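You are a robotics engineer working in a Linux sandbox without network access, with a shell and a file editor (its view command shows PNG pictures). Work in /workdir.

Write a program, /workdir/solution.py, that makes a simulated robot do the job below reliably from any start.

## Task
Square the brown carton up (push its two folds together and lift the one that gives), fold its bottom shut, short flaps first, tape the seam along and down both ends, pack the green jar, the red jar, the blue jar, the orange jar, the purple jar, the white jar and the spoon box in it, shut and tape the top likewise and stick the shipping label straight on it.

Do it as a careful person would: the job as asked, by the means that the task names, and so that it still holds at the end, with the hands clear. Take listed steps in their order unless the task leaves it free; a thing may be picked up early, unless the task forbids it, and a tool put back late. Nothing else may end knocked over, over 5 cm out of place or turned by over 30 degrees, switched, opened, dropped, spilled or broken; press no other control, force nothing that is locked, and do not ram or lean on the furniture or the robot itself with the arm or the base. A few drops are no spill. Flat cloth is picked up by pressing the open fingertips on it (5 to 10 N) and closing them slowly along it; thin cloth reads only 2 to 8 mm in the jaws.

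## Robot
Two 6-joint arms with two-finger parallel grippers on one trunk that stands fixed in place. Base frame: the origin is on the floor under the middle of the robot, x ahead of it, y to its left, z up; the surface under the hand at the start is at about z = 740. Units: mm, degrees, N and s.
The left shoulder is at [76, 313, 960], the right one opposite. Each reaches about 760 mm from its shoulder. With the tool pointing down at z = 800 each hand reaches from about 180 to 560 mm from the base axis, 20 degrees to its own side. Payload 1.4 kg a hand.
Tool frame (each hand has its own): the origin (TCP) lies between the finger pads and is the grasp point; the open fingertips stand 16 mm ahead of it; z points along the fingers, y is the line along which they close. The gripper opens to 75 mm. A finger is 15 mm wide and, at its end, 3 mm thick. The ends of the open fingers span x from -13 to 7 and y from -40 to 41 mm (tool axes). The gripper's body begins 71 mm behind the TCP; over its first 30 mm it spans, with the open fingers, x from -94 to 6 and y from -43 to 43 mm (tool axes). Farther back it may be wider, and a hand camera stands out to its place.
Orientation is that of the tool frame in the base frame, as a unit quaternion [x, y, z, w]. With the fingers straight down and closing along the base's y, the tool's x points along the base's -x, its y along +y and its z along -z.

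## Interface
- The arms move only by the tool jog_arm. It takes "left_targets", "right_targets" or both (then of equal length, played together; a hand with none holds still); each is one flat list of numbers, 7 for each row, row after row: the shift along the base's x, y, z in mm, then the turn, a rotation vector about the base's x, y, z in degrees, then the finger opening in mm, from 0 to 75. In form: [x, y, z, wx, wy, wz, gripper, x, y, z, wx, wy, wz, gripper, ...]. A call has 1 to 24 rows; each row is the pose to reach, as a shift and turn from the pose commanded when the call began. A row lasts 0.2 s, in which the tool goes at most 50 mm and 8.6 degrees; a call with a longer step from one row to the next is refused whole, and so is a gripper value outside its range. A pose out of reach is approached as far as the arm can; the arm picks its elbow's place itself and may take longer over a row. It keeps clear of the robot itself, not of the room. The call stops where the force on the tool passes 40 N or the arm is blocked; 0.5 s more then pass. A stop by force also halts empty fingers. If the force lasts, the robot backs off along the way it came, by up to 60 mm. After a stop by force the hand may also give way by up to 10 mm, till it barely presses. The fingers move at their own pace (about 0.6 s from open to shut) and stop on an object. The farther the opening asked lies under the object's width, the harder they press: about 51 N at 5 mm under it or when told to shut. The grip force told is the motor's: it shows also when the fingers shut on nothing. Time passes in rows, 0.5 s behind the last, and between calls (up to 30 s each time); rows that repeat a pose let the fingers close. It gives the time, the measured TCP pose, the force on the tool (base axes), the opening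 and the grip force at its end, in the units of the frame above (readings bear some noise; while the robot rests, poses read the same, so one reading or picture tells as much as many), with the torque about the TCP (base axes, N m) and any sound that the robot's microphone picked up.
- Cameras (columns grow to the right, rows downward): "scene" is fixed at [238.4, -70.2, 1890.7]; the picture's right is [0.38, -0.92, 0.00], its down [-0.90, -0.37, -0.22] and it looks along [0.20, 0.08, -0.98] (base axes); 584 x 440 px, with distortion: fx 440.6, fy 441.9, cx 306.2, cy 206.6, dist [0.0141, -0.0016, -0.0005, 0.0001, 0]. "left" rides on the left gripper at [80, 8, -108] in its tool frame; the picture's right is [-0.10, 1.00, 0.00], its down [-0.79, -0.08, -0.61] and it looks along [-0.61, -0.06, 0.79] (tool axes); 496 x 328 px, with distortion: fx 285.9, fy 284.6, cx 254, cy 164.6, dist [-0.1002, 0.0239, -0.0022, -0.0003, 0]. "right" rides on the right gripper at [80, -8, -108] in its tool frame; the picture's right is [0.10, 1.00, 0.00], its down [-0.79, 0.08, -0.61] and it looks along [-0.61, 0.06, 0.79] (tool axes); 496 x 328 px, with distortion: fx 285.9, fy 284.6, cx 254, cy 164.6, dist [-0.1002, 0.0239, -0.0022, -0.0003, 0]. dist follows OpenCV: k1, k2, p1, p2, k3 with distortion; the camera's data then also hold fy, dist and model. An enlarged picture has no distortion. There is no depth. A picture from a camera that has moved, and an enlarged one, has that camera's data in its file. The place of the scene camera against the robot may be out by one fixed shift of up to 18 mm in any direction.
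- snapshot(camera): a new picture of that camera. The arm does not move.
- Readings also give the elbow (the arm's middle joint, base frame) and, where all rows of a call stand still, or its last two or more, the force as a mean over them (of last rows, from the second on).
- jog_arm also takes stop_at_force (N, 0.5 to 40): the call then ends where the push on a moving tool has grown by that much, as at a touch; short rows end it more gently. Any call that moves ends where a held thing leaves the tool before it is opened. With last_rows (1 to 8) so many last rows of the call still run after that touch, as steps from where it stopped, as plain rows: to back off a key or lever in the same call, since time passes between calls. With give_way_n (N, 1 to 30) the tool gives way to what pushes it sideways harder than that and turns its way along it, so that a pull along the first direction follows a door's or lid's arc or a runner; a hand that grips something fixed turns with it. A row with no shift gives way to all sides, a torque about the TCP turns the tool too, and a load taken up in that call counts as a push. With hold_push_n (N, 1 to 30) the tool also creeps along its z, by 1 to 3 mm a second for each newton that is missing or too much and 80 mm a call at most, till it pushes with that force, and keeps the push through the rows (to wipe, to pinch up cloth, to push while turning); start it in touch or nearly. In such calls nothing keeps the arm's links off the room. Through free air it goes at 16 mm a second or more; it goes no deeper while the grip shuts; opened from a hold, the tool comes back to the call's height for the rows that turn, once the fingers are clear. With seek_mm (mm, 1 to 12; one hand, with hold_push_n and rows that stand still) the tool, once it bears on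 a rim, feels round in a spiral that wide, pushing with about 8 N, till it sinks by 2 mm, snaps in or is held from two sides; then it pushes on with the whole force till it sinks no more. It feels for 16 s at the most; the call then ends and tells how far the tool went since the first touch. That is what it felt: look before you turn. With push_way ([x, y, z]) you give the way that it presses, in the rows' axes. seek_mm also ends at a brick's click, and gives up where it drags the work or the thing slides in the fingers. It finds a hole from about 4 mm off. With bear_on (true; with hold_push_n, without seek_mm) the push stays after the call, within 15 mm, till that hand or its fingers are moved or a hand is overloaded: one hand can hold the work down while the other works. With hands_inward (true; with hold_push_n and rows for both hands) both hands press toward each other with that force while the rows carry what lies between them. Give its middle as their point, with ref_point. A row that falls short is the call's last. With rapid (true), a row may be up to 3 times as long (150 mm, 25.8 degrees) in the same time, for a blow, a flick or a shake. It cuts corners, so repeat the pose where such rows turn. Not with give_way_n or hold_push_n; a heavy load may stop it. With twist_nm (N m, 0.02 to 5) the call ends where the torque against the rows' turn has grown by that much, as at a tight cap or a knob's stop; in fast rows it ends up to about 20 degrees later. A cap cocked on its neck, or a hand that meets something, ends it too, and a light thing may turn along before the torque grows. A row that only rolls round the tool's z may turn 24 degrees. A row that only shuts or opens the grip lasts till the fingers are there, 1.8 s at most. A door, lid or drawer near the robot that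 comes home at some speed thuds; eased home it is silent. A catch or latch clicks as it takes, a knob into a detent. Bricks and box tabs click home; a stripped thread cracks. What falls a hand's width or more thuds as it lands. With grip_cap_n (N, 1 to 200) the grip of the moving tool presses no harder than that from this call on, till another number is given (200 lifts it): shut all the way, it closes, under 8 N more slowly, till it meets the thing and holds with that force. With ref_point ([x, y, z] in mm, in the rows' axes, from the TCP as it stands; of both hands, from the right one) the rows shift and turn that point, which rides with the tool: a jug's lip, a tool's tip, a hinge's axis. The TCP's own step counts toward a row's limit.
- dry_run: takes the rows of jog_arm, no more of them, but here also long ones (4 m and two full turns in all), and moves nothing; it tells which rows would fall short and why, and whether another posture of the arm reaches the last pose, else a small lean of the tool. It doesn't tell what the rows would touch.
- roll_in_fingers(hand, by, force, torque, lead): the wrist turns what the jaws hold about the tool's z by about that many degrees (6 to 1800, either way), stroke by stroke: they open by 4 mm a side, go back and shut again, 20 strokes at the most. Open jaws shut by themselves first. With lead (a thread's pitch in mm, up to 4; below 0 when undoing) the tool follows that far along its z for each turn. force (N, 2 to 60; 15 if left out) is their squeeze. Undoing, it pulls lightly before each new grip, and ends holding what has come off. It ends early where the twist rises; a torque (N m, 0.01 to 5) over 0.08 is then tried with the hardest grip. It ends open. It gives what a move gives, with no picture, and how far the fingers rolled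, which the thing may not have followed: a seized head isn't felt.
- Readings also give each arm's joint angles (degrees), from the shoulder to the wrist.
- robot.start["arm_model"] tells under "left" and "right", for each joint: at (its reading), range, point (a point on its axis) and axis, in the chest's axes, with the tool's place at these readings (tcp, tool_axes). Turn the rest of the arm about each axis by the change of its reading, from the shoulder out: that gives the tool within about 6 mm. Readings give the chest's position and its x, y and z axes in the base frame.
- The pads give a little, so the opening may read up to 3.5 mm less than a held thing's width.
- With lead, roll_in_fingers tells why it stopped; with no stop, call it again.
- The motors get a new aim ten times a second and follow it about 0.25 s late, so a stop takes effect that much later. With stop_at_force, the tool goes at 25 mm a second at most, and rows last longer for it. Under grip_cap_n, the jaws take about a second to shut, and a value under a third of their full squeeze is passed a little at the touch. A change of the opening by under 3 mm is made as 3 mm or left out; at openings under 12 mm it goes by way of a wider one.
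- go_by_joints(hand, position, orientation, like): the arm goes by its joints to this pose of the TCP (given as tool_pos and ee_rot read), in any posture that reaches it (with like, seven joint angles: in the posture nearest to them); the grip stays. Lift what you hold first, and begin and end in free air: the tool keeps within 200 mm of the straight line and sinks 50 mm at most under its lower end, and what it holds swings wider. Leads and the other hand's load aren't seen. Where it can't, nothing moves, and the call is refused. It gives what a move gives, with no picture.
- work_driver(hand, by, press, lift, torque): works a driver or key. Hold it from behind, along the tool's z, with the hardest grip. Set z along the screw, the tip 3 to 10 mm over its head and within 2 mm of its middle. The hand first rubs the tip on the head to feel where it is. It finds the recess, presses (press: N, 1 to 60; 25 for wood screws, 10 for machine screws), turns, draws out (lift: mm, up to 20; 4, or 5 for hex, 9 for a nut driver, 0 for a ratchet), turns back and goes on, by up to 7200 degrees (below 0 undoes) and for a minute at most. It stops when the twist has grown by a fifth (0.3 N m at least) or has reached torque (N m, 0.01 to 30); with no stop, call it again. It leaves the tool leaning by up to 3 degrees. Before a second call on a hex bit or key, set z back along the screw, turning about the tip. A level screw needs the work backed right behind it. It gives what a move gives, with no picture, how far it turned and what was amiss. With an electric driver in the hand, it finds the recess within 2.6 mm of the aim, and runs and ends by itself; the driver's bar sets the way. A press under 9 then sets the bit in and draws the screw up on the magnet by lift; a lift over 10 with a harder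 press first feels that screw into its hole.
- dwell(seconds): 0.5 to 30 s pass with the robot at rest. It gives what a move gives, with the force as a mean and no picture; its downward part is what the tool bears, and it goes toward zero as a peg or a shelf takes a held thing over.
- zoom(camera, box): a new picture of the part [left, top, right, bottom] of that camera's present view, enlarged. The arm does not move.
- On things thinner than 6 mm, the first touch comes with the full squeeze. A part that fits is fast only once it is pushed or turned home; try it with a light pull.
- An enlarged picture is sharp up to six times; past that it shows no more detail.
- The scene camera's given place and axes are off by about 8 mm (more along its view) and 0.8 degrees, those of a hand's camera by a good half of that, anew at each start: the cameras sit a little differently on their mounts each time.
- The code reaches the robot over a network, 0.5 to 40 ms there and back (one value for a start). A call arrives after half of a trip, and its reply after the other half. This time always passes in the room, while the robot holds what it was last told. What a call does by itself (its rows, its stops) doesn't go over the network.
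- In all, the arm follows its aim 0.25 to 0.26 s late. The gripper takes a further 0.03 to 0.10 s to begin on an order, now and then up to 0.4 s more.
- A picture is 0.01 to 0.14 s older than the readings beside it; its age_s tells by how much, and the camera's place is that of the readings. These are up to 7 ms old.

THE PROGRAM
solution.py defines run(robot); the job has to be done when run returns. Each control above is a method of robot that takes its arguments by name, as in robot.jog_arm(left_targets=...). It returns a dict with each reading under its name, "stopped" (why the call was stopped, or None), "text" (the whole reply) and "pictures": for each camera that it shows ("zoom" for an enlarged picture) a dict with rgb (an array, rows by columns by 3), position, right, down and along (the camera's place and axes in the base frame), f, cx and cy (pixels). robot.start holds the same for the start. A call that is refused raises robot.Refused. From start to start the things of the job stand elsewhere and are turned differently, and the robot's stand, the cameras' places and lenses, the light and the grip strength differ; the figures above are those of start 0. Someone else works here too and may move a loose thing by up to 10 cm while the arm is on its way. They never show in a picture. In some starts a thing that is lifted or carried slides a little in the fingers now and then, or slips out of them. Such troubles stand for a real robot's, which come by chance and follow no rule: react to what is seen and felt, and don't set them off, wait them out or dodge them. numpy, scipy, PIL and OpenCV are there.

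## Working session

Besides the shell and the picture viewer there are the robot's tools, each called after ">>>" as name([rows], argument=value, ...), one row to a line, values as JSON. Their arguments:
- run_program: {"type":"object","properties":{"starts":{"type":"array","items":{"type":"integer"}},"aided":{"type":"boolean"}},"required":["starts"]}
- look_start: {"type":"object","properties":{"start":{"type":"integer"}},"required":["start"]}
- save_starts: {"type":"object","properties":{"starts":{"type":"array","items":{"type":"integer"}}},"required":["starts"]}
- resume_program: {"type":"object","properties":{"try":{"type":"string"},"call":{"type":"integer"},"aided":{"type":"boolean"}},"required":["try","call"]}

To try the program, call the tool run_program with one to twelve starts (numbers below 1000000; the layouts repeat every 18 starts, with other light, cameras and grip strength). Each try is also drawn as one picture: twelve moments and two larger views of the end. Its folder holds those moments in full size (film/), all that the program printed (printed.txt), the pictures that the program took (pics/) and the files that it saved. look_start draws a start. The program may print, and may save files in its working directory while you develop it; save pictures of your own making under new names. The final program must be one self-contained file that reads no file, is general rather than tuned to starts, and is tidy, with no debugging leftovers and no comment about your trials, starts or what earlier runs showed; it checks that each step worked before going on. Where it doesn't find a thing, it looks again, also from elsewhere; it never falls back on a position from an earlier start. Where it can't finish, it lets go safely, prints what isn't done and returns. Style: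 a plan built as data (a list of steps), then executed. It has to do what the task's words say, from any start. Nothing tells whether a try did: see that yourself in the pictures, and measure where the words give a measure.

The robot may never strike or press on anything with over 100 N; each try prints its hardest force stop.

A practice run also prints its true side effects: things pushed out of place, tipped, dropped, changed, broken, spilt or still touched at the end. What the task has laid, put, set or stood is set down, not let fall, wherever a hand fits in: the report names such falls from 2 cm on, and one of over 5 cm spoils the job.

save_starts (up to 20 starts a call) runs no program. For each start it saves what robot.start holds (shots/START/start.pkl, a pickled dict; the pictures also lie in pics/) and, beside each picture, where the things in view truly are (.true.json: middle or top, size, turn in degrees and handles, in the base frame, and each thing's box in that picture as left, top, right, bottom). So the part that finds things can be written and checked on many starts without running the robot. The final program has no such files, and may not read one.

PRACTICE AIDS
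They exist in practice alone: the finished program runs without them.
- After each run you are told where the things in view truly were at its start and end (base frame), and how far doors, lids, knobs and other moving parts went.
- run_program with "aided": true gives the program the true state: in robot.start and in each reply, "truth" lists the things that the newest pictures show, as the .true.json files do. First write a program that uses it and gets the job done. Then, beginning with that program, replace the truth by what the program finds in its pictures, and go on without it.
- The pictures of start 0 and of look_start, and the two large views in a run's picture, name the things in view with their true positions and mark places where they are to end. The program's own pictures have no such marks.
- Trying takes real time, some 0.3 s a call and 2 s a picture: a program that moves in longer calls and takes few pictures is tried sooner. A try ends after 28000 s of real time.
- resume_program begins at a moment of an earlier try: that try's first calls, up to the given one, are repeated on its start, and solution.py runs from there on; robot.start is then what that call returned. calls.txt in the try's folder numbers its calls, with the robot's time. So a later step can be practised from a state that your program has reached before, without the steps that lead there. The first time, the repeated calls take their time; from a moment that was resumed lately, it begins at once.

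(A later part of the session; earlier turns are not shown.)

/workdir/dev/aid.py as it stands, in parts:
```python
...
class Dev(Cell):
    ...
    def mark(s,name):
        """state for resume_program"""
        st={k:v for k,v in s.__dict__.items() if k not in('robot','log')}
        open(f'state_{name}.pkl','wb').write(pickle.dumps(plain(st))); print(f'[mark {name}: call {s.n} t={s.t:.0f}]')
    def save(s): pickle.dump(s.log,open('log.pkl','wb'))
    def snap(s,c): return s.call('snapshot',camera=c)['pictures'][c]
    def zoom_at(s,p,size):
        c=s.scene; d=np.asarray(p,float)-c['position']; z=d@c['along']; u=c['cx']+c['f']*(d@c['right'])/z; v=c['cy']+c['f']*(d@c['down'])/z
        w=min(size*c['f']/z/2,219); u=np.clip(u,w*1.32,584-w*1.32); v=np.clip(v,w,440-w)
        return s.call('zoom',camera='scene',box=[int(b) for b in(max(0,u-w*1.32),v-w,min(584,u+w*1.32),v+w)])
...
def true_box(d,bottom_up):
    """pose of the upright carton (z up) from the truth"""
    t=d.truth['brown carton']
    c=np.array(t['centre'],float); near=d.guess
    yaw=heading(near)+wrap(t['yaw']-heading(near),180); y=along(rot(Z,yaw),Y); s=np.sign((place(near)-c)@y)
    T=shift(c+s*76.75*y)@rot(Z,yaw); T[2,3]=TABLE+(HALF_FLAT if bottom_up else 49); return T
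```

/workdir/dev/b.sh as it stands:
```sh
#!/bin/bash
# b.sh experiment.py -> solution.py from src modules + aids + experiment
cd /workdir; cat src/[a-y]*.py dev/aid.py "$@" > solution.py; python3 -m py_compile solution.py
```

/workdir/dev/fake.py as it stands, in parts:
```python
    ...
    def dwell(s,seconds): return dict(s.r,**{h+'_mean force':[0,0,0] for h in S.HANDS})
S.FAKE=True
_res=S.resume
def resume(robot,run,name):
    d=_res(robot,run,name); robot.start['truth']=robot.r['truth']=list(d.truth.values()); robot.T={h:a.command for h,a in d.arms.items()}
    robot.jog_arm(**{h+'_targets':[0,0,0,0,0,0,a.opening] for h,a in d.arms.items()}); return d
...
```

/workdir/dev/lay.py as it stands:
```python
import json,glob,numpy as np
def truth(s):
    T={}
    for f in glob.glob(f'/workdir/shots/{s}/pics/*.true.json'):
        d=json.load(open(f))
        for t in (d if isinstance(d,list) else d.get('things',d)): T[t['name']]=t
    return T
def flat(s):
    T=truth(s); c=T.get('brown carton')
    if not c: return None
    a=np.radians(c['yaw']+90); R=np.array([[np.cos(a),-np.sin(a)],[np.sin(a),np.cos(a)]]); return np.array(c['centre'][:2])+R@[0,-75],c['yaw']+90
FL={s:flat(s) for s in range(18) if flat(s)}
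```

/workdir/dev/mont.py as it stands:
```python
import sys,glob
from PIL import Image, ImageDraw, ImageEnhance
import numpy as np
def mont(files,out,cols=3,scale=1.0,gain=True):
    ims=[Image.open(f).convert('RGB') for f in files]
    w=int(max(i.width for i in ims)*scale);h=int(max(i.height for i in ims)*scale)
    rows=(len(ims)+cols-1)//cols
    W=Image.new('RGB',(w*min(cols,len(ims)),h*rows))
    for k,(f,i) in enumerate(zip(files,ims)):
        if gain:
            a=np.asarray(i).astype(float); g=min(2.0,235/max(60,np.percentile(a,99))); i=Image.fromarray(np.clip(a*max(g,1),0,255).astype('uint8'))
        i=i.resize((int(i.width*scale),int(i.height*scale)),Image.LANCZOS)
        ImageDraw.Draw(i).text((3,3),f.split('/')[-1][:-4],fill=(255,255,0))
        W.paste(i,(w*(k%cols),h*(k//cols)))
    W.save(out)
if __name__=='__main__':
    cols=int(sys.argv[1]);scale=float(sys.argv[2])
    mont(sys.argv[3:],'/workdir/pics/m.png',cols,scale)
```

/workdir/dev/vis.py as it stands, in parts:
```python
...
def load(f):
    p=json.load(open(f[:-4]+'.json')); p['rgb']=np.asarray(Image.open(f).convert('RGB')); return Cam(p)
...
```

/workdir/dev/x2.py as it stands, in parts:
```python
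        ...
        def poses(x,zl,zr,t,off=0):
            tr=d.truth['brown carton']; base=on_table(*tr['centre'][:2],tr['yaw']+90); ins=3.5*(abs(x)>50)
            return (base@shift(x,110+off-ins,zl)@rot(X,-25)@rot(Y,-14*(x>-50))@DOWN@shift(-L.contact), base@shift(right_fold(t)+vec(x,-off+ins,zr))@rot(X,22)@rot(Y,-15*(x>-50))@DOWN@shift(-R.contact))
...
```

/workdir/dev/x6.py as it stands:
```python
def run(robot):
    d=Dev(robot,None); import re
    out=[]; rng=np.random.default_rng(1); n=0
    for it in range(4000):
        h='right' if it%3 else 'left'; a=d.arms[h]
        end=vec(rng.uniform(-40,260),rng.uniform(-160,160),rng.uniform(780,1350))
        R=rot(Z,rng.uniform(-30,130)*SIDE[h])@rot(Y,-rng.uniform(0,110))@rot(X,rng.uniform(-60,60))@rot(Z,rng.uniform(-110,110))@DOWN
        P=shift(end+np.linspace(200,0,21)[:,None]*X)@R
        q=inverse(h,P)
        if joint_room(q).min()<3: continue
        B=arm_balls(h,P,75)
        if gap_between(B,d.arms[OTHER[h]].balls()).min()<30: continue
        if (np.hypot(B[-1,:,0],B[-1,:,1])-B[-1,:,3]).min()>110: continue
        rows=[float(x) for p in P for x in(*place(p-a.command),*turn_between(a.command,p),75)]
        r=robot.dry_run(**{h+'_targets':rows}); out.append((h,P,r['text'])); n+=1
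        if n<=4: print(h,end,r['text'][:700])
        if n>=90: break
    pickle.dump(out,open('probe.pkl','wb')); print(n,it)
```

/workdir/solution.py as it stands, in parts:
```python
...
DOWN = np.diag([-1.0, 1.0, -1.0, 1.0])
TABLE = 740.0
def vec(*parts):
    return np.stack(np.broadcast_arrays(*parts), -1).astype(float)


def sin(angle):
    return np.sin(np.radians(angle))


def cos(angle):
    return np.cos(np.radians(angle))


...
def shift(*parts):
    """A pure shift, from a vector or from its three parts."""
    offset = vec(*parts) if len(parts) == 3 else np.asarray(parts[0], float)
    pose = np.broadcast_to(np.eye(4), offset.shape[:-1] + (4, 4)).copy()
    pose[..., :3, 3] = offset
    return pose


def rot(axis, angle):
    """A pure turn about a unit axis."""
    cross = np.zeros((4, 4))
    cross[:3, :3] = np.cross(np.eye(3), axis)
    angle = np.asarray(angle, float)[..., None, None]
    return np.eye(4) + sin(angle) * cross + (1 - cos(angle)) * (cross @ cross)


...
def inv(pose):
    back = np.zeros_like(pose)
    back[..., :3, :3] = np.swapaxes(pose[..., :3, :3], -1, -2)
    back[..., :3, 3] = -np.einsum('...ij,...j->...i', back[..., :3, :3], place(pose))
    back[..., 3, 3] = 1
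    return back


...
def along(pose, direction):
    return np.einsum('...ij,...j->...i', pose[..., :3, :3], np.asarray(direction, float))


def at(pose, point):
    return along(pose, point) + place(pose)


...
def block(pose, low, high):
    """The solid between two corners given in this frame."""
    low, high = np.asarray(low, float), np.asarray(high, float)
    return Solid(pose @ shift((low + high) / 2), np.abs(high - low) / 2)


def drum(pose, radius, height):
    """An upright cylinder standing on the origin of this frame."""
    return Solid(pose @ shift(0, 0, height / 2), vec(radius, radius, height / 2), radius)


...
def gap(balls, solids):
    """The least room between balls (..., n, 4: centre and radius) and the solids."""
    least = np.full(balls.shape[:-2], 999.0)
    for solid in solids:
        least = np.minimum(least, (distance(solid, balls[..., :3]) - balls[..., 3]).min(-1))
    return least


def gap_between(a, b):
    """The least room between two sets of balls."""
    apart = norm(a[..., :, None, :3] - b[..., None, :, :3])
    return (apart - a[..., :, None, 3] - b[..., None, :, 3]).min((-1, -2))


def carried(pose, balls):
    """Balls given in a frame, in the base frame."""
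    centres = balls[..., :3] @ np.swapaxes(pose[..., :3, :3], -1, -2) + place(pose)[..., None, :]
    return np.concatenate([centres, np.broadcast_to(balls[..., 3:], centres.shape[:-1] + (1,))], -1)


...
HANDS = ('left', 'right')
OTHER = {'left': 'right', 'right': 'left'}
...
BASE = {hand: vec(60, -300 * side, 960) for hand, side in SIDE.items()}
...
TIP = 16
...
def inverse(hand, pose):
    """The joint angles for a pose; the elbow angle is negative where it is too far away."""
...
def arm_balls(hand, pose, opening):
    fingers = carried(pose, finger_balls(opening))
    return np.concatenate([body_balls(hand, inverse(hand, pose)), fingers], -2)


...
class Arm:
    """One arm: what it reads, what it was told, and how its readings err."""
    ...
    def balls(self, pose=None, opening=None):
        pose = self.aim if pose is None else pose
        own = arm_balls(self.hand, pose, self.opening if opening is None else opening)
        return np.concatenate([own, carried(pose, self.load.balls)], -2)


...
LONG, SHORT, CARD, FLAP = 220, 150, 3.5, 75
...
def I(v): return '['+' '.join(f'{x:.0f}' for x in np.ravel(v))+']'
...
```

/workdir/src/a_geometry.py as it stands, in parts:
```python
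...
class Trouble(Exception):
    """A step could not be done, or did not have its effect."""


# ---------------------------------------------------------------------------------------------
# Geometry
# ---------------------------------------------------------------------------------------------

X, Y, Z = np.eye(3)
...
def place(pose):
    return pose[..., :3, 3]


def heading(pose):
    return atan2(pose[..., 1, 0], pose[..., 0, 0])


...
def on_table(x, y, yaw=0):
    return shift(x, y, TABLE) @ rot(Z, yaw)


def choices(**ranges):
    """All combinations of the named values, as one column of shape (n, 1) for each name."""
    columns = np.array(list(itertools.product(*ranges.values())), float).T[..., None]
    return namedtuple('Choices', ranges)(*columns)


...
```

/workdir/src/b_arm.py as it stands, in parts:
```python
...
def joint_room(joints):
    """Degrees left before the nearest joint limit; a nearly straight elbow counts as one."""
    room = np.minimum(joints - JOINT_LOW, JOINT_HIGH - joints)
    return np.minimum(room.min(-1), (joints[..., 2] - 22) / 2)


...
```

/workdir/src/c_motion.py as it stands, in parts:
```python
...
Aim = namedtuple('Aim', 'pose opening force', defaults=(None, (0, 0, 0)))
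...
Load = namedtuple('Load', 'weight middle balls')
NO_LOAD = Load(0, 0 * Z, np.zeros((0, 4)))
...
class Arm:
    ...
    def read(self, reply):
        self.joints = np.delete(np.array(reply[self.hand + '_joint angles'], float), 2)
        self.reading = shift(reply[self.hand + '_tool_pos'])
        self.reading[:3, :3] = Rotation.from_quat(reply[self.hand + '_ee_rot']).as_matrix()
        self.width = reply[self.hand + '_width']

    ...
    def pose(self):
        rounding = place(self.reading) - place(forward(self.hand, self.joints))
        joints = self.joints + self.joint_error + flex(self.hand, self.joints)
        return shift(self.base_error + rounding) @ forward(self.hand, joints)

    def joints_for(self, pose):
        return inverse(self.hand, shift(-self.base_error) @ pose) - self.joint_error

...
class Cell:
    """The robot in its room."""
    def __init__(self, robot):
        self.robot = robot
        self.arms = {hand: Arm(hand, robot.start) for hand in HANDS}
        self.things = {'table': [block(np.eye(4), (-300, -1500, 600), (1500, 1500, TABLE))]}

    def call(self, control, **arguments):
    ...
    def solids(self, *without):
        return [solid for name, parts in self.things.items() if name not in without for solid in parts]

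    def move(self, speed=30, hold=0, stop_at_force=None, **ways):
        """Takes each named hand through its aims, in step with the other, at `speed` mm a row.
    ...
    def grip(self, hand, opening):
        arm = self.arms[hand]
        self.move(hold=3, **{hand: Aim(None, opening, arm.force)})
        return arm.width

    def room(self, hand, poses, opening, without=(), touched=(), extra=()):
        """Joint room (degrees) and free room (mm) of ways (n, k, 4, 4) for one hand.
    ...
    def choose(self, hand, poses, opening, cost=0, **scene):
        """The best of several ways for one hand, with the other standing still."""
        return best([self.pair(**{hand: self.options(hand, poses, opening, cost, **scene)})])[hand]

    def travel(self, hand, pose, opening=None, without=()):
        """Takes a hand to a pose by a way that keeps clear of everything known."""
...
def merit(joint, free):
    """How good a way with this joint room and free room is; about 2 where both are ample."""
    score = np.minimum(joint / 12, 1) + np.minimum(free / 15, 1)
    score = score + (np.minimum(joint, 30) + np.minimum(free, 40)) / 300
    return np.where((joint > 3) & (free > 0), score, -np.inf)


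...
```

>>> run_program(starts=[6])

```text
start 6: the program ran to its end; ended at 3 s after 90 calls; force stops 0; side effects: none; picture: runs/030_start6/film.png
truly, at the start (base frame, mm): brown carton middle [373.0, 5.0, 742.0], turned -90.0 degrees; green jar middle [244.0, 161.0, 768.0], turned 162.0 degrees; brown carton inside top [333.0, 5.0, 818.0], turned -90.0 degrees; red jar middle [242.0, 236.0, 768.0], turned 97.0 degrees; blue jar middle [449.0, 180.0, 768.0], turned 134.0 degrees; orange jar middle [317.0, 239.0, 768.0], turned -89.0 degrees; purple jar middle [575.0, 93.0, 768.0], turned -171.0 degrees; white jar middle [446.0, 279.0, 768.0], turned -28.0 degrees; spoon box middle [600.0, 204.0, 756.0], turned 100.0 degrees; shipping label middle [483.0, -465.0, 815.0], turned -90.0 degrees; brown carton front bottom flap middle [289.0, 5.0, 742.0], turned to 0.0 degrees (shut 90.0, open 0.0); brown carton left bottom flap middle [293.0, 40.0, 748.0], turned to 0.0 degrees (shut 90.0, open 0.0); brown carton back bottom flap middle [289.0, -145.0, 751.0], turned to 0.0 degrees (shut 90.0, open 0.0); brown carton left wall middle [373.0, 40.0, 748.0], turned to 2.0 degrees (shut 90.0, open 0.0); brown carton back wall middle [373.0, -145.0, 751.0], turned to 178.0 degrees (shut 90.0, open 0.0); brown carton right bottom flap middle [293.0, -180.0, 744.0], turned to -0.0 degrees (shut 90.0, open 0.0)
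truly, at the end (base frame, mm): brown carton middle [373.0, 5.0, 742.0], turned -90.0 degrees; green jar middle [244.0, 161.0, 768.0], turned 162.0 degrees; brown carton inside top [333.0, 5.0, 818.0], turned -90.0 degrees; red jar middle [242.0, 236.0, 768.0], turned 97.0 degrees; blue jar middle [449.0, 180.0, 768.0], turned 134.0 degrees; orange jar middle [317.0, 239.0, 768.0], turned -89.0 degrees; purple jar middle [575.0, 93.0, 768.0], turned -171.0 degrees; white jar middle [446.0, 279.0, 768.0], turned -28.0 degrees; spoon box middle [600.0, 204.0, 756.0], turned 100.0 degrees; shipping label middle [483.0, -465.0, 815.0], turned -90.0 degrees; brown carton front bottom flap middle [289.0, 5.0, 742.0], turned to 0.0 degrees (shut 90.0, open 0.0); brown carton left bottom flap middle [293.0, 40.0, 748.0], turned to 0.0 degrees (shut 90.0, open 0.0); brown carton back bottom flap middle [289.0, -145.0, 751.0], turned to 0.0 degrees (shut 90.0, open 0.0); brown carton left wall middle [373.0, 40.0, 748.0], turned to 2.0 degrees (shut 90.0, open 0.0); brown carton back wall middle [373.0, -145.0, 751.0], turned to 178.0 degrees (shut 90.0, open 0.0); brown carton right bottom flap middle [293.0, -180.0, 744.0], turned to -0.0 degrees (shut 90.0, open 0.0)
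truly, parts that move: brown carton front bottom flap turns from 90 (shut) to 0 (open) degrees: 0 at the start, 0 to 0 on the way, 0 at the end; brown carton left bottom flap turns from 90 (shut) to 0 (open) degrees: 0 at the start, 0 to 0 on the way, 0 at the end; brown carton back bottom flap turns from 90 (shut) to 0 (open) degrees: 0 at the start, 0 to 0 on the way, 0 at the end; brown carton left wall turns from 90 (shut) to 0 (open) degrees: 2 at the start, 2 to 2 on the way, 2 at the end; brown carton back wall turns from 90 (shut) to 0 (open) degrees: 178 at the start, 178 to 178 on the way, 178 at the end; brown carton right bottom flap turns from 90 (shut) to 0 (open) degrees: -0 at the start, -0 to -0 on the way, -0 at the end
right [ 82.8  15.9 795.7] right hand would fall short: row 1, 2, 3, 4, 5, 6, 7, 8, 9, 10, 11, 12, 13, 14, 15, 16, 17, 18, 19, 20, 21 (row 1: the arm would meet the robot's body; short by 36.0 mm and 31.0 degrees; no clear posture reaches the last pose from here)
right [ 51.  -14.9 856.4] right hand would fall short: row 3, 4, 5, 6, 7, 8, 9, 10, 11, 12, 13, 14, 15, 16, 17, 18, 19, 20, 21 (row 3: the arm would meet the robot's body; short by 8.0 mm and 0.0 degrees; no clear posture reaches the last pose from here)
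right [  74.1   72.1 1152.7] right hand would fall short: row 17, 18, 19, 20, 21 (row 17: the arm would meet the robot's body; short by 13.0 mm and 0.0 degrees; no clear posture reaches the last pose from here)
right [ -2.7  74.7 887.1] right hand would fall short: row 5, 6, 7, 8, 9, 10, 11, 12, 13, 14, 15, 16, 17, 18, 19, 20, 21 (row 5: the arm would meet the robot's body; short by 5.0 mm and 0.0 degrees; no clear posture reaches the last pose from here)
90 647
```

```bash
cd /workdir; cat > dev/t12.py <<'E'
import sys,pickle,re; sys.path.insert(0,'/workdir')
from solution import *
D=pickle.load(open('/workdir/runs/030_start6/probe.pkl','rb')); L=[]
for h,P,t in D:
    m=re.search(r"\(row (\d+): (.*?); short by ([\d.]+) mm and ([\d.]+)",t)
    if not m: print('none',t[:80]); continue
    k=int(m[1])-1
    if k==0 or 'body' not in m[2] or float(m[4])>0: continue
    p=shift(min(float(m[3]),10)*X)@P[k]; B=arm_balls(h,p,75); r=np.hypot(B[:,0],B[:,1])-B[:,3]; i=r.argmin(); L.append((h,B))
    print(h[0],k,m[3],i,I(B[i]),int(r[i]),'minx',int((B[:,0]-B[:,3])[np.abs(B[:,1])<200].min()))
pickle.dump(L,open('/tmp/L.pkl','wb'))
E
python3 dev/t12.py | sort -t'[' -k2 | awk '{print}' | sort -k7 -n | head -90
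```

```text
none every row is in reach
none every row is in reach
none every row is in reach
none every row is in reach
none every row is in reach
none every row is in reach
none every row is in reach
none every row is in reach
none every row is in reach
none every row is in reach
none every row is in reach
none every row is in reach
none every row is in reach
none every row is in reach
none every row is in reach
none every row is in reach
none every row is in reach
none every row is in reach
none every row is in reach
none every row is in reach
none every row is in reach
none every row is in reach
none every row is in reach
none every row is in reach
none every row is in reach
none every row is in reach
none every row is in reach
none every row is in reach
none every row is in reach
none every row is in reach
none every row is in reach
none every row is in reach
none every row is in reach
none every row is in reach
none every row is in reach
none every row is in reach
none every row is in reach
none every row is in reach
none every row is in reach
none every row is in reach
r 13 8.0 38 [172 -15 860 24] 149 minx 84
r 1 8.0 38 [164 -11 874 24] 140 minx 85
r 15 13.0 38 [103 -88 895 24] 111 minx 72
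r 16 11.0 39 [150 25 904 2] 150 minx 148
l 4 11.0 90 [185 108 931 12] 202 minx 163
r 13 7.0 7 [152 -103 954 42] 141 minx 77
r 4 5.0 38 [86 -39 959 24] 70 minx 62
r 6 11.0 60 [126 36 962 12] 119 minx 79
r 19 5.0 37 [6 1 970 8] -2 minx -35
r 19 11.0 64 [4 -1 990 12] -7 minx -53
r 6 10.0 6 [148 -58 1006 42] 116 minx 58
r 14 5.0 37 [8 3 1013 8] 0 minx -38
r 18 5.0 9 [16 -9 1021 40] -21 minx -24
r 19 11.0 38 [-8 3 1053 24] -15 minx -31
r 13 9.0 7 [166 -152 1057 42] 183 minx 106
r 19 7.0 54 [2 -3 1057 8] -4 minx -34
r 19 6.0 64 [5 1 1058 12] -6 minx -42
r 19 5.0 38 [-6 1 1093 24] -18 minx -29
r 5 6.0 2 [168 -84 1104 42] 146 minx 94
r 5 7.0 6 [109 -27 1107 42] 70 minx 36
r 20 4.0 7 [32 -14 1121 42] -6 minx -16
r 17 9.0 32 [14 -3 1134 29] -14 minx -39
r 2 8.0 5 [135 -14 1138 42] 93 minx 47
r 11 6.0 9 [13 6 1147 40] -25 minx -26
r 16 8.0 56 [2 -5 1154 10] -4 minx -20
r 16 13.0 31 [7 -23 1155 29] -4 minx -43
r 2 10.0 3 [170 -51 1157 42] 135 minx 79
r 12 10.0 3 [152 -51 1162 42] 118 minx 68
r 11 7.0 7 [30 -16 1163 42] -7 minx -15
r 2 7.0 5 [110 -31 1164 42] 72 minx 42
r 18 7.0 39 [3 4 1183 2] 3 minx -69
r 10 6.0 38 [-11 14 1229 24] -6 minx -34
r 6 6.0 33 [-5 -9 1246 14] -3 minx -26
r 19 10.0 22 [-0 -3 1248 2] 0 minx -50
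r 18 13.0 32 [2 10 1256 29] -18 minx -30
r 20 9.0 40 [-19 -22 1272 2] 27 minx -39
l 10 13.0 38 [-21 32 1319 24] 14 minx -44
r 7 13.0 38 [-14 13 1330 24] -5 minx -37
r 13 7.0 60 [-0 9 1365 12] -2 minx -91
```

View /workdir/runs/029_start6/film/11_179s.png

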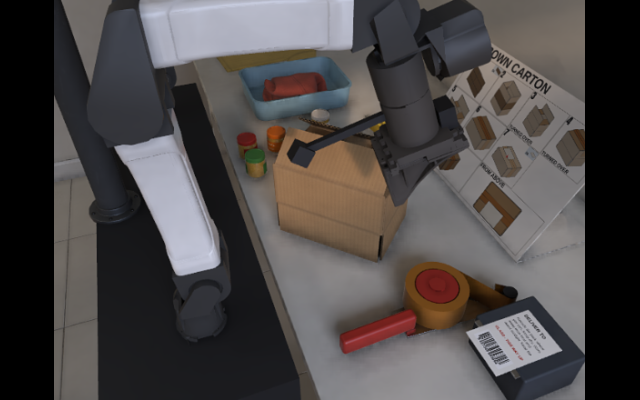

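```bash
cd /workdir; cat > dev/t13.py <<'E'
import sys,pickle,re; sys.path.insert(0,'/workdir')
from solution import *
D=pickle.load(open('/workdir/runs/030_start6/probe.pkl','rb')); L=[];OKS=[]
st=pickle.load(open('/workdir/shots/6/start.pkl','rb')); oth={h:Arm(OTHER[h],st).balls() for h in HANDS}
def feats(h,p):
    B=arm_balls(h,p,75); pole=(np.hypot(B[:,0]+80,B[:,1])-B[:,3]).min(); slab=gap(B,[block(np.eye(4),(-200,-500,600),(135,500,905))])
    base=np.array([[*BASE[h]+z*Z,45] for z in(-40,0)]); own=gap_between(np.vstack([base,B[:3]]),B[8:]); ob=np.array([[*BASE[OTHER[h]]+z*Z,45] for z in(-40,0)])
    fore=gap_between(B[3:6],B[10:]); return vec(pole,slab,own,gap_between(B,np.vstack([oth[h],ob])),fore)
for h,P,t in D:
    m=re.search(r"\(row (\d+): (.*?); short by ([\d.]+) mm and ([\d.]+)",t)
    if not m: OKS.append(np.min([feats(h,p) for p in P],0)); continue
    k=int(m[1])-1
    if k==0 or 'body' not in m[2] or float(m[4])>0: continue
    p=shift(min(float(m[3]),10)*X)@P[k]; f=feats(h,p); L.append((f[0],h[0],I(f),I(inverse(h,p))))
for l in sorted(L): print(*l[1:])
print(np.sort(np.array(OKS),0)[:4])
E
python3 dev/t13.py
```

```text
r [36 101 211 209 90] [107 -13 66 55 134 55]
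l [43 89 222 111 103] [93 -33 99 31 135 91]
r [44 99 219 123 103] [80 -17 91 15 99 86]
r [45 53 76 151 80] [89 -8 165 -68 127 85]
r [47 25 83 158 82] [94 -8 163 -66 135 56]
r [47 95 214 151 107] [94 -24 105 3 129 46]
r [48 101 198 104 104] [84 -13 127 -7 92 47]
r [50 103 222 100 99] [82 -4 107 31 92 55]
r [51 100 170 148 100] [104 -15 135 -38 139 -76]
r [54 31 165 153 110] [99 -10 134 -0 142 7]
r [54 103 210 96 99] [99 -4 98 4 139 -84]
r [56 9 71 230 49] [99 0 131 59 151 -34]
r [57 84 204 226 99] [105 -38 111 29 95 -48]
r [58 62 205 94 105] [98 -4 123 -4 103 -3]
r [59 95 209 200 94] [88 -24 107 46 58 -62]
r [59 86 171 275 92] [85 -36 96 46 74 35]
r [61 45 59 229 76] [113 -9 169 -76 147 -75]
r [61 93 207 165 106] [102 -27 120 -9 122 -105]
r [61 57 97 244 103] [96 -38 145 13 97 27]
r [63 86 182 171 105] [84 -36 137 -12 67 -12]
r [69 35 80 185 67] [96 4 113 72 124 -28]
r [71 11 188 108 105] [96 8 119 20 126 -62]
r [72 1 88 218 95] [109 -25 165 -49 141 -27]
r [147 9 183 114 106] [59 9 133 -3 64 51]
r [149 4 141 116 105] [80 19 119 22 133 -7]
r [151 -6 175 64 101] [79 26 103 30 117 -5]
r [169 18 122 89 91] [75 32 101 51 125 -7]
r [179 -34 149 136 103] [66 13 129 18 108 28]
r [192 -1 169 116 97] [70 33 136 -38 112 -101]
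r [195 17 215 88 115] [70 45 111 5 166 54]
r [197 -7 159 123 108] [59 10 130 1 47 11]
r [207 23 69 127 78] [66 47 105 71 133 8]
r [212 -6 116 197 104] [65 27 149 -30 141 -17]
r [220 5 76 133 70] [58 10 163 -78 117 43]
r [220 32 166 91 86] [63 57 115 -63 146 77]
r [224 13 202 118 109] [62 15 127 12 142 56]
r [230 13 138 166 111] [41 27 138 -26 14 20]
r [247 11 142 220 110] [54 -6 151 -6 144 36]
l [274 29 144 50 81] [34 28 117 66 52 -99]
[[ 46.6 -30.7  25.1  32.   17. ]
 [ 54.3 -23.2  26.1  32.4  20.8]
 [ 61.9  -0.5  37.6  47.1  43.5]
 [ 63.7  -0.4  55.3  48.1  62.7]]
```

```bash
cd /workdir; cat > src/n_tape.py <<'E'
# ---------------------------------------------------------------------------------------------
# The tape gun. Its frame lies in the middle of the handle, x toward the roller, and z is up
# while it lies on the table.
# ---------------------------------------------------------------------------------------------

GUN_LEVEL, HANDLE_WIDTH = 29, 22
ROLLER, ROLLER_RADIUS = vec(235, -32, 0), 12.5
GUN_BALLS = np.array([(x, 0, 0, 17) for x in (-42, -15, 15, 45)]
                     + [(128.7 + 34 * cos(a), 28.3 + 34 * sin(a), z, 21) for a in range(0, 360, 45) for z in (-9, 9)]
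                     + [(x, y, z, 10) for x, y in ((80, -15), (150, -22), (195, -25), (222, -15), (235, -32))
                        for z in (-19, 17)])
TAPE_DOWN = 52


def gun_solids(gun):
    return [block(gun, (-58, -11, -GUN_LEVEL), (75, 11, 18)), drum(gun @ shift(128.7, 28.3, -GUN_LEVEL), 54, 60),
            block(gun, (150, -45, -GUN_LEVEL), (248, 10, 26))]


def gun_grasp(turned, lean, reach=30):
    """The tool's pose on the handle; `turned` puts the hand's camera on the roller's side."""
    return shift(reach, 0, -19) @ rot(Y, -np.asarray(lean)) @ rot(Z, 180 * turned) @ DOWN @ shift(0, 0, -TIP)


def gun_load(grasp):
    return Load(4.6, at(inv(grasp), (120, 12, 0)), carried(inv(grasp), GUN_BALLS))


def tape_way(seam):
    """Gun poses for a strip up one end, along the seam and down the other end, and the way it presses.

    `seam` lies on the middle of the shut flaps, x in the direction of travel.
    """
    end, r = LONG / 2 + CARD, ROLLER_RADIUS
    stations = [(-end - 25, -TAPE_DOWN, 180, 92), (-end, -TAPE_DOWN, 180, 92), (-end, -7, 180, 90),
                (-end, -7, 150, 88), (7 - end, 0, 120, 85), (7 - end, 0, 90, 82), (-40, 0, 90, 72),
                (30, 0, 90, 60), (end - 7, 0, 90, 46), (end - 7, 0, 60, 44), (end, -7, 30, 42),
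                (end, -7, 0, 40), (end, -TAPE_DOWN, 0, 40), (end + 8, -TAPE_DOWN, 0, 66),
                (end + 35, -TAPE_DOWN + 10, 0, 66)]
    s, up, facing, raised = np.array(stations, float).T
    normal = vec(cos(facing), 0, sin(facing))
    guns = shift(vec(s, 0, up) + r * normal) @ rot(Y, 180 - raised) @ rot(X, -90) @ shift(-ROLLER)
    return seam @ guns, -along(seam, normal)
E
python3 - <<'E'
import re
s=open('/workdir/src/c_motion.py').read()
s=s.replace("""        self.things = {'table': [block(np.eye(4), (-300, -1500, 600), (1500, 1500, TABLE))]}
""","""        self.things = {'table': [block(np.eye(4), (-300, -1500, 600), (1500, 1500, TABLE))],
                       'robot': [block(np.eye(4), (-200, -500, 600), (145, 500, 912)),
                                 drum(shift(-80, 0, 900), 68, 1000)]}
""")
open('/workdir/src/c_motion.py','w').write(s)
E
cat > dev/t14.py <<'E'
import sys,pickle,re; sys.path.insert(0,'/workdir')
from solution import *
class R: start=pickle.load(open('/workdir/shots/6/start.pkl','rb'))
c=Cell(R); a=c.arms['right']
G,n=tape_way(np.eye(4)); print(G[6].round(2),n[6])
def sc(x,y,yaw,rev,beta):
    g=gun_grasp(rev,beta); a.load=gun_load(g)
    P=np.array([tape_way(shift(x,y,H)@rot(Z,yaw))[0]@g for H in(909.5,838)])
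    j,f=c.room('right',P,22); return j.min(),f.min()
for x in(280,340,400,460,520,580):
    for y in(-160,-80,0,80):
        R_=[(float(merit(*(jf:=sc(x,y,yaw,rev,beta)))),int(jf[0]),int(jf[1]),yaw,rev,beta) for yaw in range(90,300,15) for rev in(0,1) for beta in(0,15,30,42)]
        print(x,y,[r[1:] for r in sorted(R_)[::-1][:4] if r[0]>0])
E
dev/b.sh dev/x6.py; time python3 dev/t14.py
```

```text
[[ -0.3  -0.9   0.    2.2]
 [  0.    0.    1.    0. ]
 [ -0.9   0.3  -0.  245.9]
 [  0.    0.    0.    1. ]] [-0. -0. -1.]
280 -160 []
280 -80 []
280 0 []
280 80 []
340 -160 [(8, 30, 90, 1, 15), (17, 1, 120, 1, 30), (5, 3, 105, 1, 0)]
340 -80 [(9, 1, 120, 1, 30), (4, 3, 105, 1, 0)]
340 0 [(7, 3, 105, 1, 0)]
340 80 []
400 -160 [(18, 36, 105, 1, 15), (12, 36, 90, 1, 15), (14, 23, 135, 1, 42), (16, 16, 105, 1, 0)]
400 -80 [(16, 36, 105, 1, 15), (16, 23, 135, 1, 42), (20, 16, 120, 1, 0), (15, 16, 105, 1, 0)]
400 0 [(25, 16, 120, 1, 0), (18, 16, 105, 1, 0), (22, 1, 135, 1, 30), (16, 1, 150, 1, 30)]
400 80 [(17, 16, 120, 1, 0), (10, 1, 150, 1, 30)]
460 -160 [(34, 36, 120, 1, 15), (27, 36, 120, 1, 30), (25, 36, 105, 1, 15), (23, 35, 105, 1, 0)]
460 -80 [(31, 36, 120, 1, 15), (32, 33, 135, 1, 15), (25, 36, 105, 1, 0), (18, 36, 120, 1, 30)]
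460 0 [(31, 33, 135, 1, 15), (20, 36, 120, 1, 15), (13, 36, 105, 1, 0), (29, 17, 120, 1, 0)]
460 80 [(23, 33, 135, 1, 15), (33, 16, 135, 1, 0), (19, 16, 150, 1, 0), (14, 17, 120, 1, 0)]
520 -160 [(31, 36, 120, 1, 15), (29, 36, 105, 1, 15), (27, 36, 105, 1, 0), (24, 36, 90, 1, 0)]
520 -80 [(32, 36, 120, 1, 15), (27, 36, 105, 1, 0), (25, 36, 120, 1, 0), (22, 36, 135, 1, 15)]
520 0 [(29, 36, 120, 1, 0), (21, 36, 135, 1, 15), (16, 36, 120, 1, 15), (23, 22, 135, 1, 0)]
520 80 [(17, 36, 135, 1, 15), (29, 23, 135, 1, 0), (13, 18, 150, 1, 0), (9, 36, 120, 1, 0)]
580 -160 [(32, 36, 105, 1, 0), (23, 36, 105, 1, 15), (20, 36, 120, 1, 15), (19, 36, 120, 1, 0)]
580 -80 [(29, 36, 120, 1, 0), (22, 36, 120, 1, 15), (20, 36, 105, 1, 0), (16, 36, 135, 1, 0)]
580 0 [(24, 36, 120, 1, 0), (19, 36, 135, 1, 0), (9, 36, 120, 1, 15)]
580 80 [(16, 36, 135, 1, 0)]
real	0m5.793s
user	0m5.923s
sys	0m0.048s
```

```bash
cd /workdir/dev; python3 - <<'E'
from lay import *
for s in range(18):
    T=truth(s); g=T.get('red tape gun'); l=T.get('shipping label'); f=FL.get(s)
    print(s,'flat',None if not f else (f[0].round().tolist(),f[1]),'gun',None if not g else (g['handles'][0][:2],g['yaw']),'label',None if not l else (l['centre'][:2],l['yaw']),'jars',[tuple(int(v) for v in t['centre'][:2]) for n,t in T.items() if n.endswith('jar') or n=='spoon box'])
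E
cd ..; python3 dev/mont.py 4 0.68 $(for s in 3 7 10 2 5 14 11 15 0 1 9 12; do cp shots/$s/pics/000_scene.png /tmp/s$s.png; echo /tmp/s$s.png; done)
```

```text
0 flat None gun None label ([583.0, -515.0], -90.0) jars [(455, 197), (469, 273), (709, 162), (555, 124), (627, -69), (543, 217), (695, 247)]
1 flat ([452.0, -8.0], 9.0) gun None label ([589.0, -420.0], -101.0) jars [(291, 191), (297, 366), (317, 278), (408, 305), (590, 89), (652, 331), (526, 259)]
2 flat ([401.0, 59.0], 2.0) gun None label ([488.0, -379.0], -89.0) jars [(424, 298), (516, 390), (651, 327), (404, 419), (297, 323), (608, 102), (579, 218)]
3 flat ([259.0, 144.0], -6.0) gun None label ([416.0, -333.0], -88.0) jars [(309, 398), (221, 419), (390, 338), (511, 254), (489, 92), (408, 430), (591, 379)]
4 flat ([431.0, -19.0], 12.0) gun None label ([673.0, -432.0], -95.0) jars [(485, 230), (351, 425), (574, 292), (773, 245), (373, 234), (450, 319), (664, 230)]
5 flat ([473.0, -120.0], 0.0) gun None label ([583.0, -515.0], -90.0) jars [(632, 145), (600, 252), (509, 160), (635, 65), (677, -62), (715, 159), (494, 254)]
6 flat ([373.0, -70.0], 0.0) gun None label ([483.0, -465.0], -90.0) jars [(244, 161), (242, 236), (449, 180), (317, 239), (575, 93), (446, 279), (600, 204)]
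7 flat ([315.0, -71.0], -1.0) gun None label ([417.0, -478.0], -95.0) jars [(209, 158), (425, 186), (320, 174), (244, 283), (524, -34), (520, 98), (548, 211)]
8 flat ([352.0, -17.0], -2.0) gun None label ([499.0, -436.0], -91.0) jars [(454, 205), (346, 312), (494, 289), (595, 223), (570, 125), (294, 222), (570, -100)]
9 flat ([448.0, 82.0], 14.0) gun None label ([564.0, -332.0], -83.0) jars [(324, 321), (364, 442), (466, 333), (647, 453), (616, 215), (474, 458), (549, 390)]
10 flat ([309.0, 52.0], -5.0) gun None label ([472.0, -327.0], -93.0) jars [(331, 339), (266, 451), (442, 340), (417, 423), (554, 241), (535, 364), (647, 368)]
11 flat ([482.0, 77.0], 23.0) gun ([418.0, -196.0], 1.0) label ([577.0, -328.0], -94.0) jars [(368, 428), (291, 497), (498, 322), (393, 333), (644, 96), (545, 448), (594, 217)]
12 flat ([391.0, -20.0], -1.0) gun None label ([518.0, -425.0], -92.0) jars [(242, 281), (318, 309), (263, 205), (417, 376), (585, 290), (468, 223), (567, 22)]
13 flat ([360.0, 97.0], 2.0) gun None label ([414.0, -335.0], -92.0) jars [(201, 251), (261, 429), (375, 325), (367, 439), (505, 313), (453, 397), (625, 370)]
14 flat ([518.0, -22.0], 0.0) gun None label ([549.0, -434.0], -85.0) jars [(374, 224), (458, 225), (702, 64), (780, 287), (577, 264), (679, 214), (703, 315)]
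15 flat ([448.0, -125.0], 19.0) gun None label ([590.0, -523.0], -85.0) jars [(711, 192), (358, 265), (364, 118), (450, 205), (530, 228), (541, 129), (637, 143)]
16 flat ([497.0, -58.0], -3.0) gun None label ([543.0, -477.0], -85.0) jars [(388, 210), (516, 181), (724, 23), (689, 119), (772, 159), (506, 267), (660, 228)]
17 flat ([306.0, 6.0], -2.0) gun None label ([441.0, -425.0], -87.0) jars [(281, 329), (360, 329), (556, 74), (232, 435), (594, 240), (273, 245), (467, 262)]
```

View /workdir/pics/m.png

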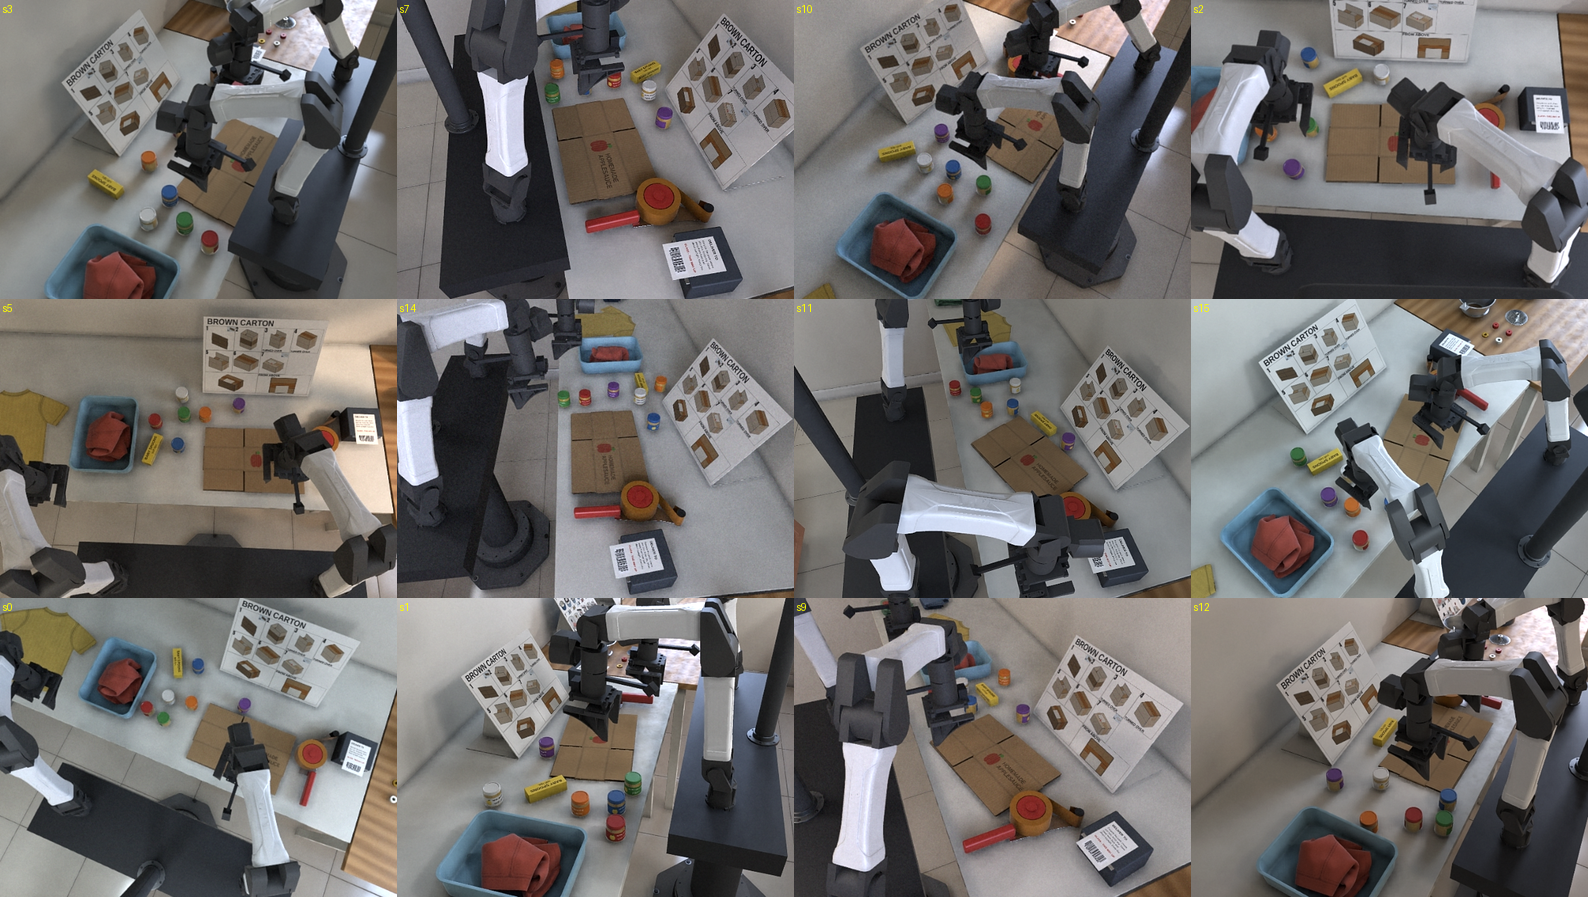

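```bash
cd /workdir; cat >> src/n_tape.py <<'E'


def gun_lifts(grasps):
    """Ways down onto the handle for these tool poses."""
    return shift(0, 0, vec(70, 35, 0)) @ grasps


def plan_gun_turn(cell, gun, lean):
    """Where to lay the gun so that the hand can take it the other way round."""
    c = choices(turn=range(30, 100, 10), x=range(-90, 91, 30), y=range(-120, 61, 30))
    spots = gun @ shift(c.x, c.y, 0) @ rot(Z, c.turn)
    room = gap(carried(spots[:, 0], GUN_BALLS), cell.solids('table', 'gun'))
    backward = np.maximum(0, 70 - at(inv(gun) @ spots[:, 0], (128.7, 28.3, 0))[:, 0])
    cost = 2 - np.clip(room / 20, 0, 2) + backward / 20 + (np.hypot(c.x, c.y) / 800 + c.turn / 400).ravel()
    ways = np.concatenate([gun_lifts(spots @ gun_grasp(turned, turned * lean)) for turned in (0, 1)], 1)
    return spots[cell.choose('right', ways, 50, np.where(room > 8, cost, np.inf), without=['gun']).number, 0]


def take_gun(cell, gun, grasp):
    arm = cell.arms['right']
    above, _, down = gun_lifts(gun @ grasp)
    cell.travel('right', above, 50)
    cell.move(speed=15, hold=1, right=Aim(down))
    if abs(cell.grip('right', 0) - HANDLE_WIDTH) > 5:
        raise Trouble('the hand missed the tape gun')
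    del cell.things['gun']
    arm.load = gun_load(grasp)
    cell.move(speed=12, right=[Aim(down), Aim(above)])


def lay_gun(cell, gun, grasp):
    arm = cell.arms['right']
    above, _, down = gun_lifts(gun @ grasp)
    cell.travel('right', above)
    cell.move(speed=10, right=[Aim(shift(0, 0, 8) @ down), Aim(down)])
    arm.load = NO_LOAD
    cell.move(hold=1, right=Aim(down))
    cell.grip('right', 50)
    cell.move(speed=20, right=Aim(above))
    cell.things['gun'] = gun_solids(gun)
E
cat >> dev/aid.py <<'E'
def true_gun(d):
    g=d.truth['red tape gun']; return on_table(*g['handles'][0][:2],g['yaw'])@shift(0,0,GUN_LEVEL)
def gun_now(d,tag=''):
    g=d.truth['red tape gun']; a=d.arms['right']; G=a.pose@inv(d.grasp)
    print(tag,'gun',I(g['centre']),I(g['handles'][0]),g['yaw'],g['tilt'],'' if 'red tape gun' in d.fresh else 'STALE','model',I(at(G,(92.7,17.8,0))),I(place(G)))
E
cat > dev/x7.py <<'E'
def run(robot):
    d=resume(robot,'029','long')
    try:
        d.things['robot']=Cell(robot).things['robot']; d.things.pop('mount')
        d.things['feeder']=[block(on_table(483,-465),(-57,-55,0),(105,55,76))]
        gun=true_gun(d); d.things['gun']=gun_solids(gun); d.gun0=gun; print(d.truth['red tape gun'])
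        spot=plan_gun_turn(d,gun,20); print(I(place(spot)),heading(spot))
        d.grasp=gun_grasp(0,0); take_gun(d,gun,d.grasp); d.zoom_at(place(gun)+vec(80,0,50),330); gun_now(d,'lifted')
        lay_gun(d,spot,d.grasp); d.snap('scene'); print(d.truth['red tape gun']); d.mark('laid')
        gun=true_gun(d) if 'FAKE' not in globals() else spot; d.spot=gun
        d.grasp=gun_grasp(1,20); take_gun(d,gun,d.grasp); d.zoom_at(place(gun)+vec(80,50,50),330); d.snap('right'); gun_now(d,'lifted'); d.st()
        box=true_box(d,1); seam=box@shift(0,0,49); G,N=tape_way(seam); print(I(place(seam)),heading(seam)); print([int(x) for x in joint_room(d.arms['right'].joints_for(G@d.grasp))])
        d.travel('right',shift(0,0,40)@G[0]@d.grasp); d.snap('scene'); gun_now(d,'ready'); d.snap('right'); d.st(); d.mark('held')
    finally: d.save()
E
dev/b.sh dev/x7.py; time python3 dev/fake.py 6 | cut -c1-200
```

```text
{'name': 'red tape gun', 'centre': [406.0, -331.0, 769.0], 'size': [307.0, 125.0, 58.0], 'yaw': 2.0, 'tilt': 0, 'foot_top_z': [740.0, 798.0], 'handles': [[314.0, -352.0, 769.0]]}
[316 -412 769] 41.99999999999999Traceback (most recent call last):
  File "/workdir/dev/fake.py", line 27, in <module>
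    S.run(Fake(int(sys.argv[1]) if len(sys.argv)>1 else 6))
    ~~~~~^^^^^^^^^^^^^^^^^^^^^^^^^^^^^^^^^^^^^^^^^^^^^^^^^^
  File "/workdir/solution.py", line 1014, in run
    d.grasp=gun_grasp(0,0); take_gun(d,gun,d.grasp); d.zoom_at(place(gun)+vec(80,0,50),330); gun_now(d,'lifted')
                            ~~~~~~~~^^^^^^^^^^^^^^^
  File "/workdir/solution.py", line 917, in take_gun
    raise Trouble('the hand missed the tape gun')
solution.Trouble: the hand missed the tape gun

real	0m0.756s
user	0m0.838s
sys	0m0.100s
```

```bash
cd /workdir; python3 - <<'E'
s=open('src/a_geometry.py').read()
s=s.replace('''    """A step could not be done, or did not have its effect."""
''','''    """A step could not be done, or did not have its effect."""


def expect(holds, otherwise):
    if not holds:
        raise Trouble(otherwise)
''')
open('src/a_geometry.py','w').write(s)
s=open('src/n_tape.py').read()
s=s.replace('''    if abs(cell.grip('right', 0) - HANDLE_WIDTH) > 5:
        raise Trouble('the hand missed the tape gun')
''','''    expect(abs(cell.grip('right', 0) - HANDLE_WIDTH) < 5, 'the hand missed the tape gun')
''')
open('src/n_tape.py','w').write(s)
s=open('dev/fake.py').read()
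s=s.replace("S.FAKE=True","S.FAKE=True; S.expect=lambda *a:None")
open('dev/fake.py','w').write(s)
E
dev/b.sh dev/x7.py; time python3 dev/fake.py 6 | cut -c1-200
```

```text
{'name': 'red tape gun', 'centre': [406.0, -331.0, 769.0], 'size': [307.0, 125.0, 58.0], 'yaw': 2.0, 'tilt': 0, 'foot_top_z': [740.0, 798.0], 'handles': [[314.0, -352.0, 769.0]]}
[316 -412 769] 41.99999999999999
lifted gun [406 -331 769] [314 -352 769] 2.0 0  model [413 -330 842] [321 -351 839]
{'name': 'red tape gun', 'centre': [406.0, -331.0, 769.0], 'size': [307.0, 125.0, 58.0], 'yaw': 2.0, 'tilt': 0, 'foot_top_z': [740.0, 798.0], 'handles': [[314.0, -352.0, 769.0]]}
[mark laid: call 101 t=15]
lifted gun [406 -331 769] [314 -352 769] 2.0 0  model [382 -331 854] [325 -406 847]
[108]  |L p[348 351 1029] e[-0 -0 -0] F[0. 0. 0.] w0 |R p[349 -385 830] e[10 6 10] F[-0.9 -1.3 -6. ] w0
[373 -65 910] 134.0
[43, 45, 41, 41, 41, 42, 46, 47, 32, 30, 28, 26, 26, 47, 43]
ready gun [406 -331 769] [314 -352 769] 2.0 0  model [529 -210 1057] [511 -200 1149]
[112]  |L p[348 351 1029] e[-0 -0 -0] F[0. 0. 0.] w0 |R p[526 -186 1120] e[7 2 19] F[-0.6 -0.2 -4.4] w0
[mark held: call 112 t=34]
real	0m1.872s
user	0m1.833s
sys	0m0.236s
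```

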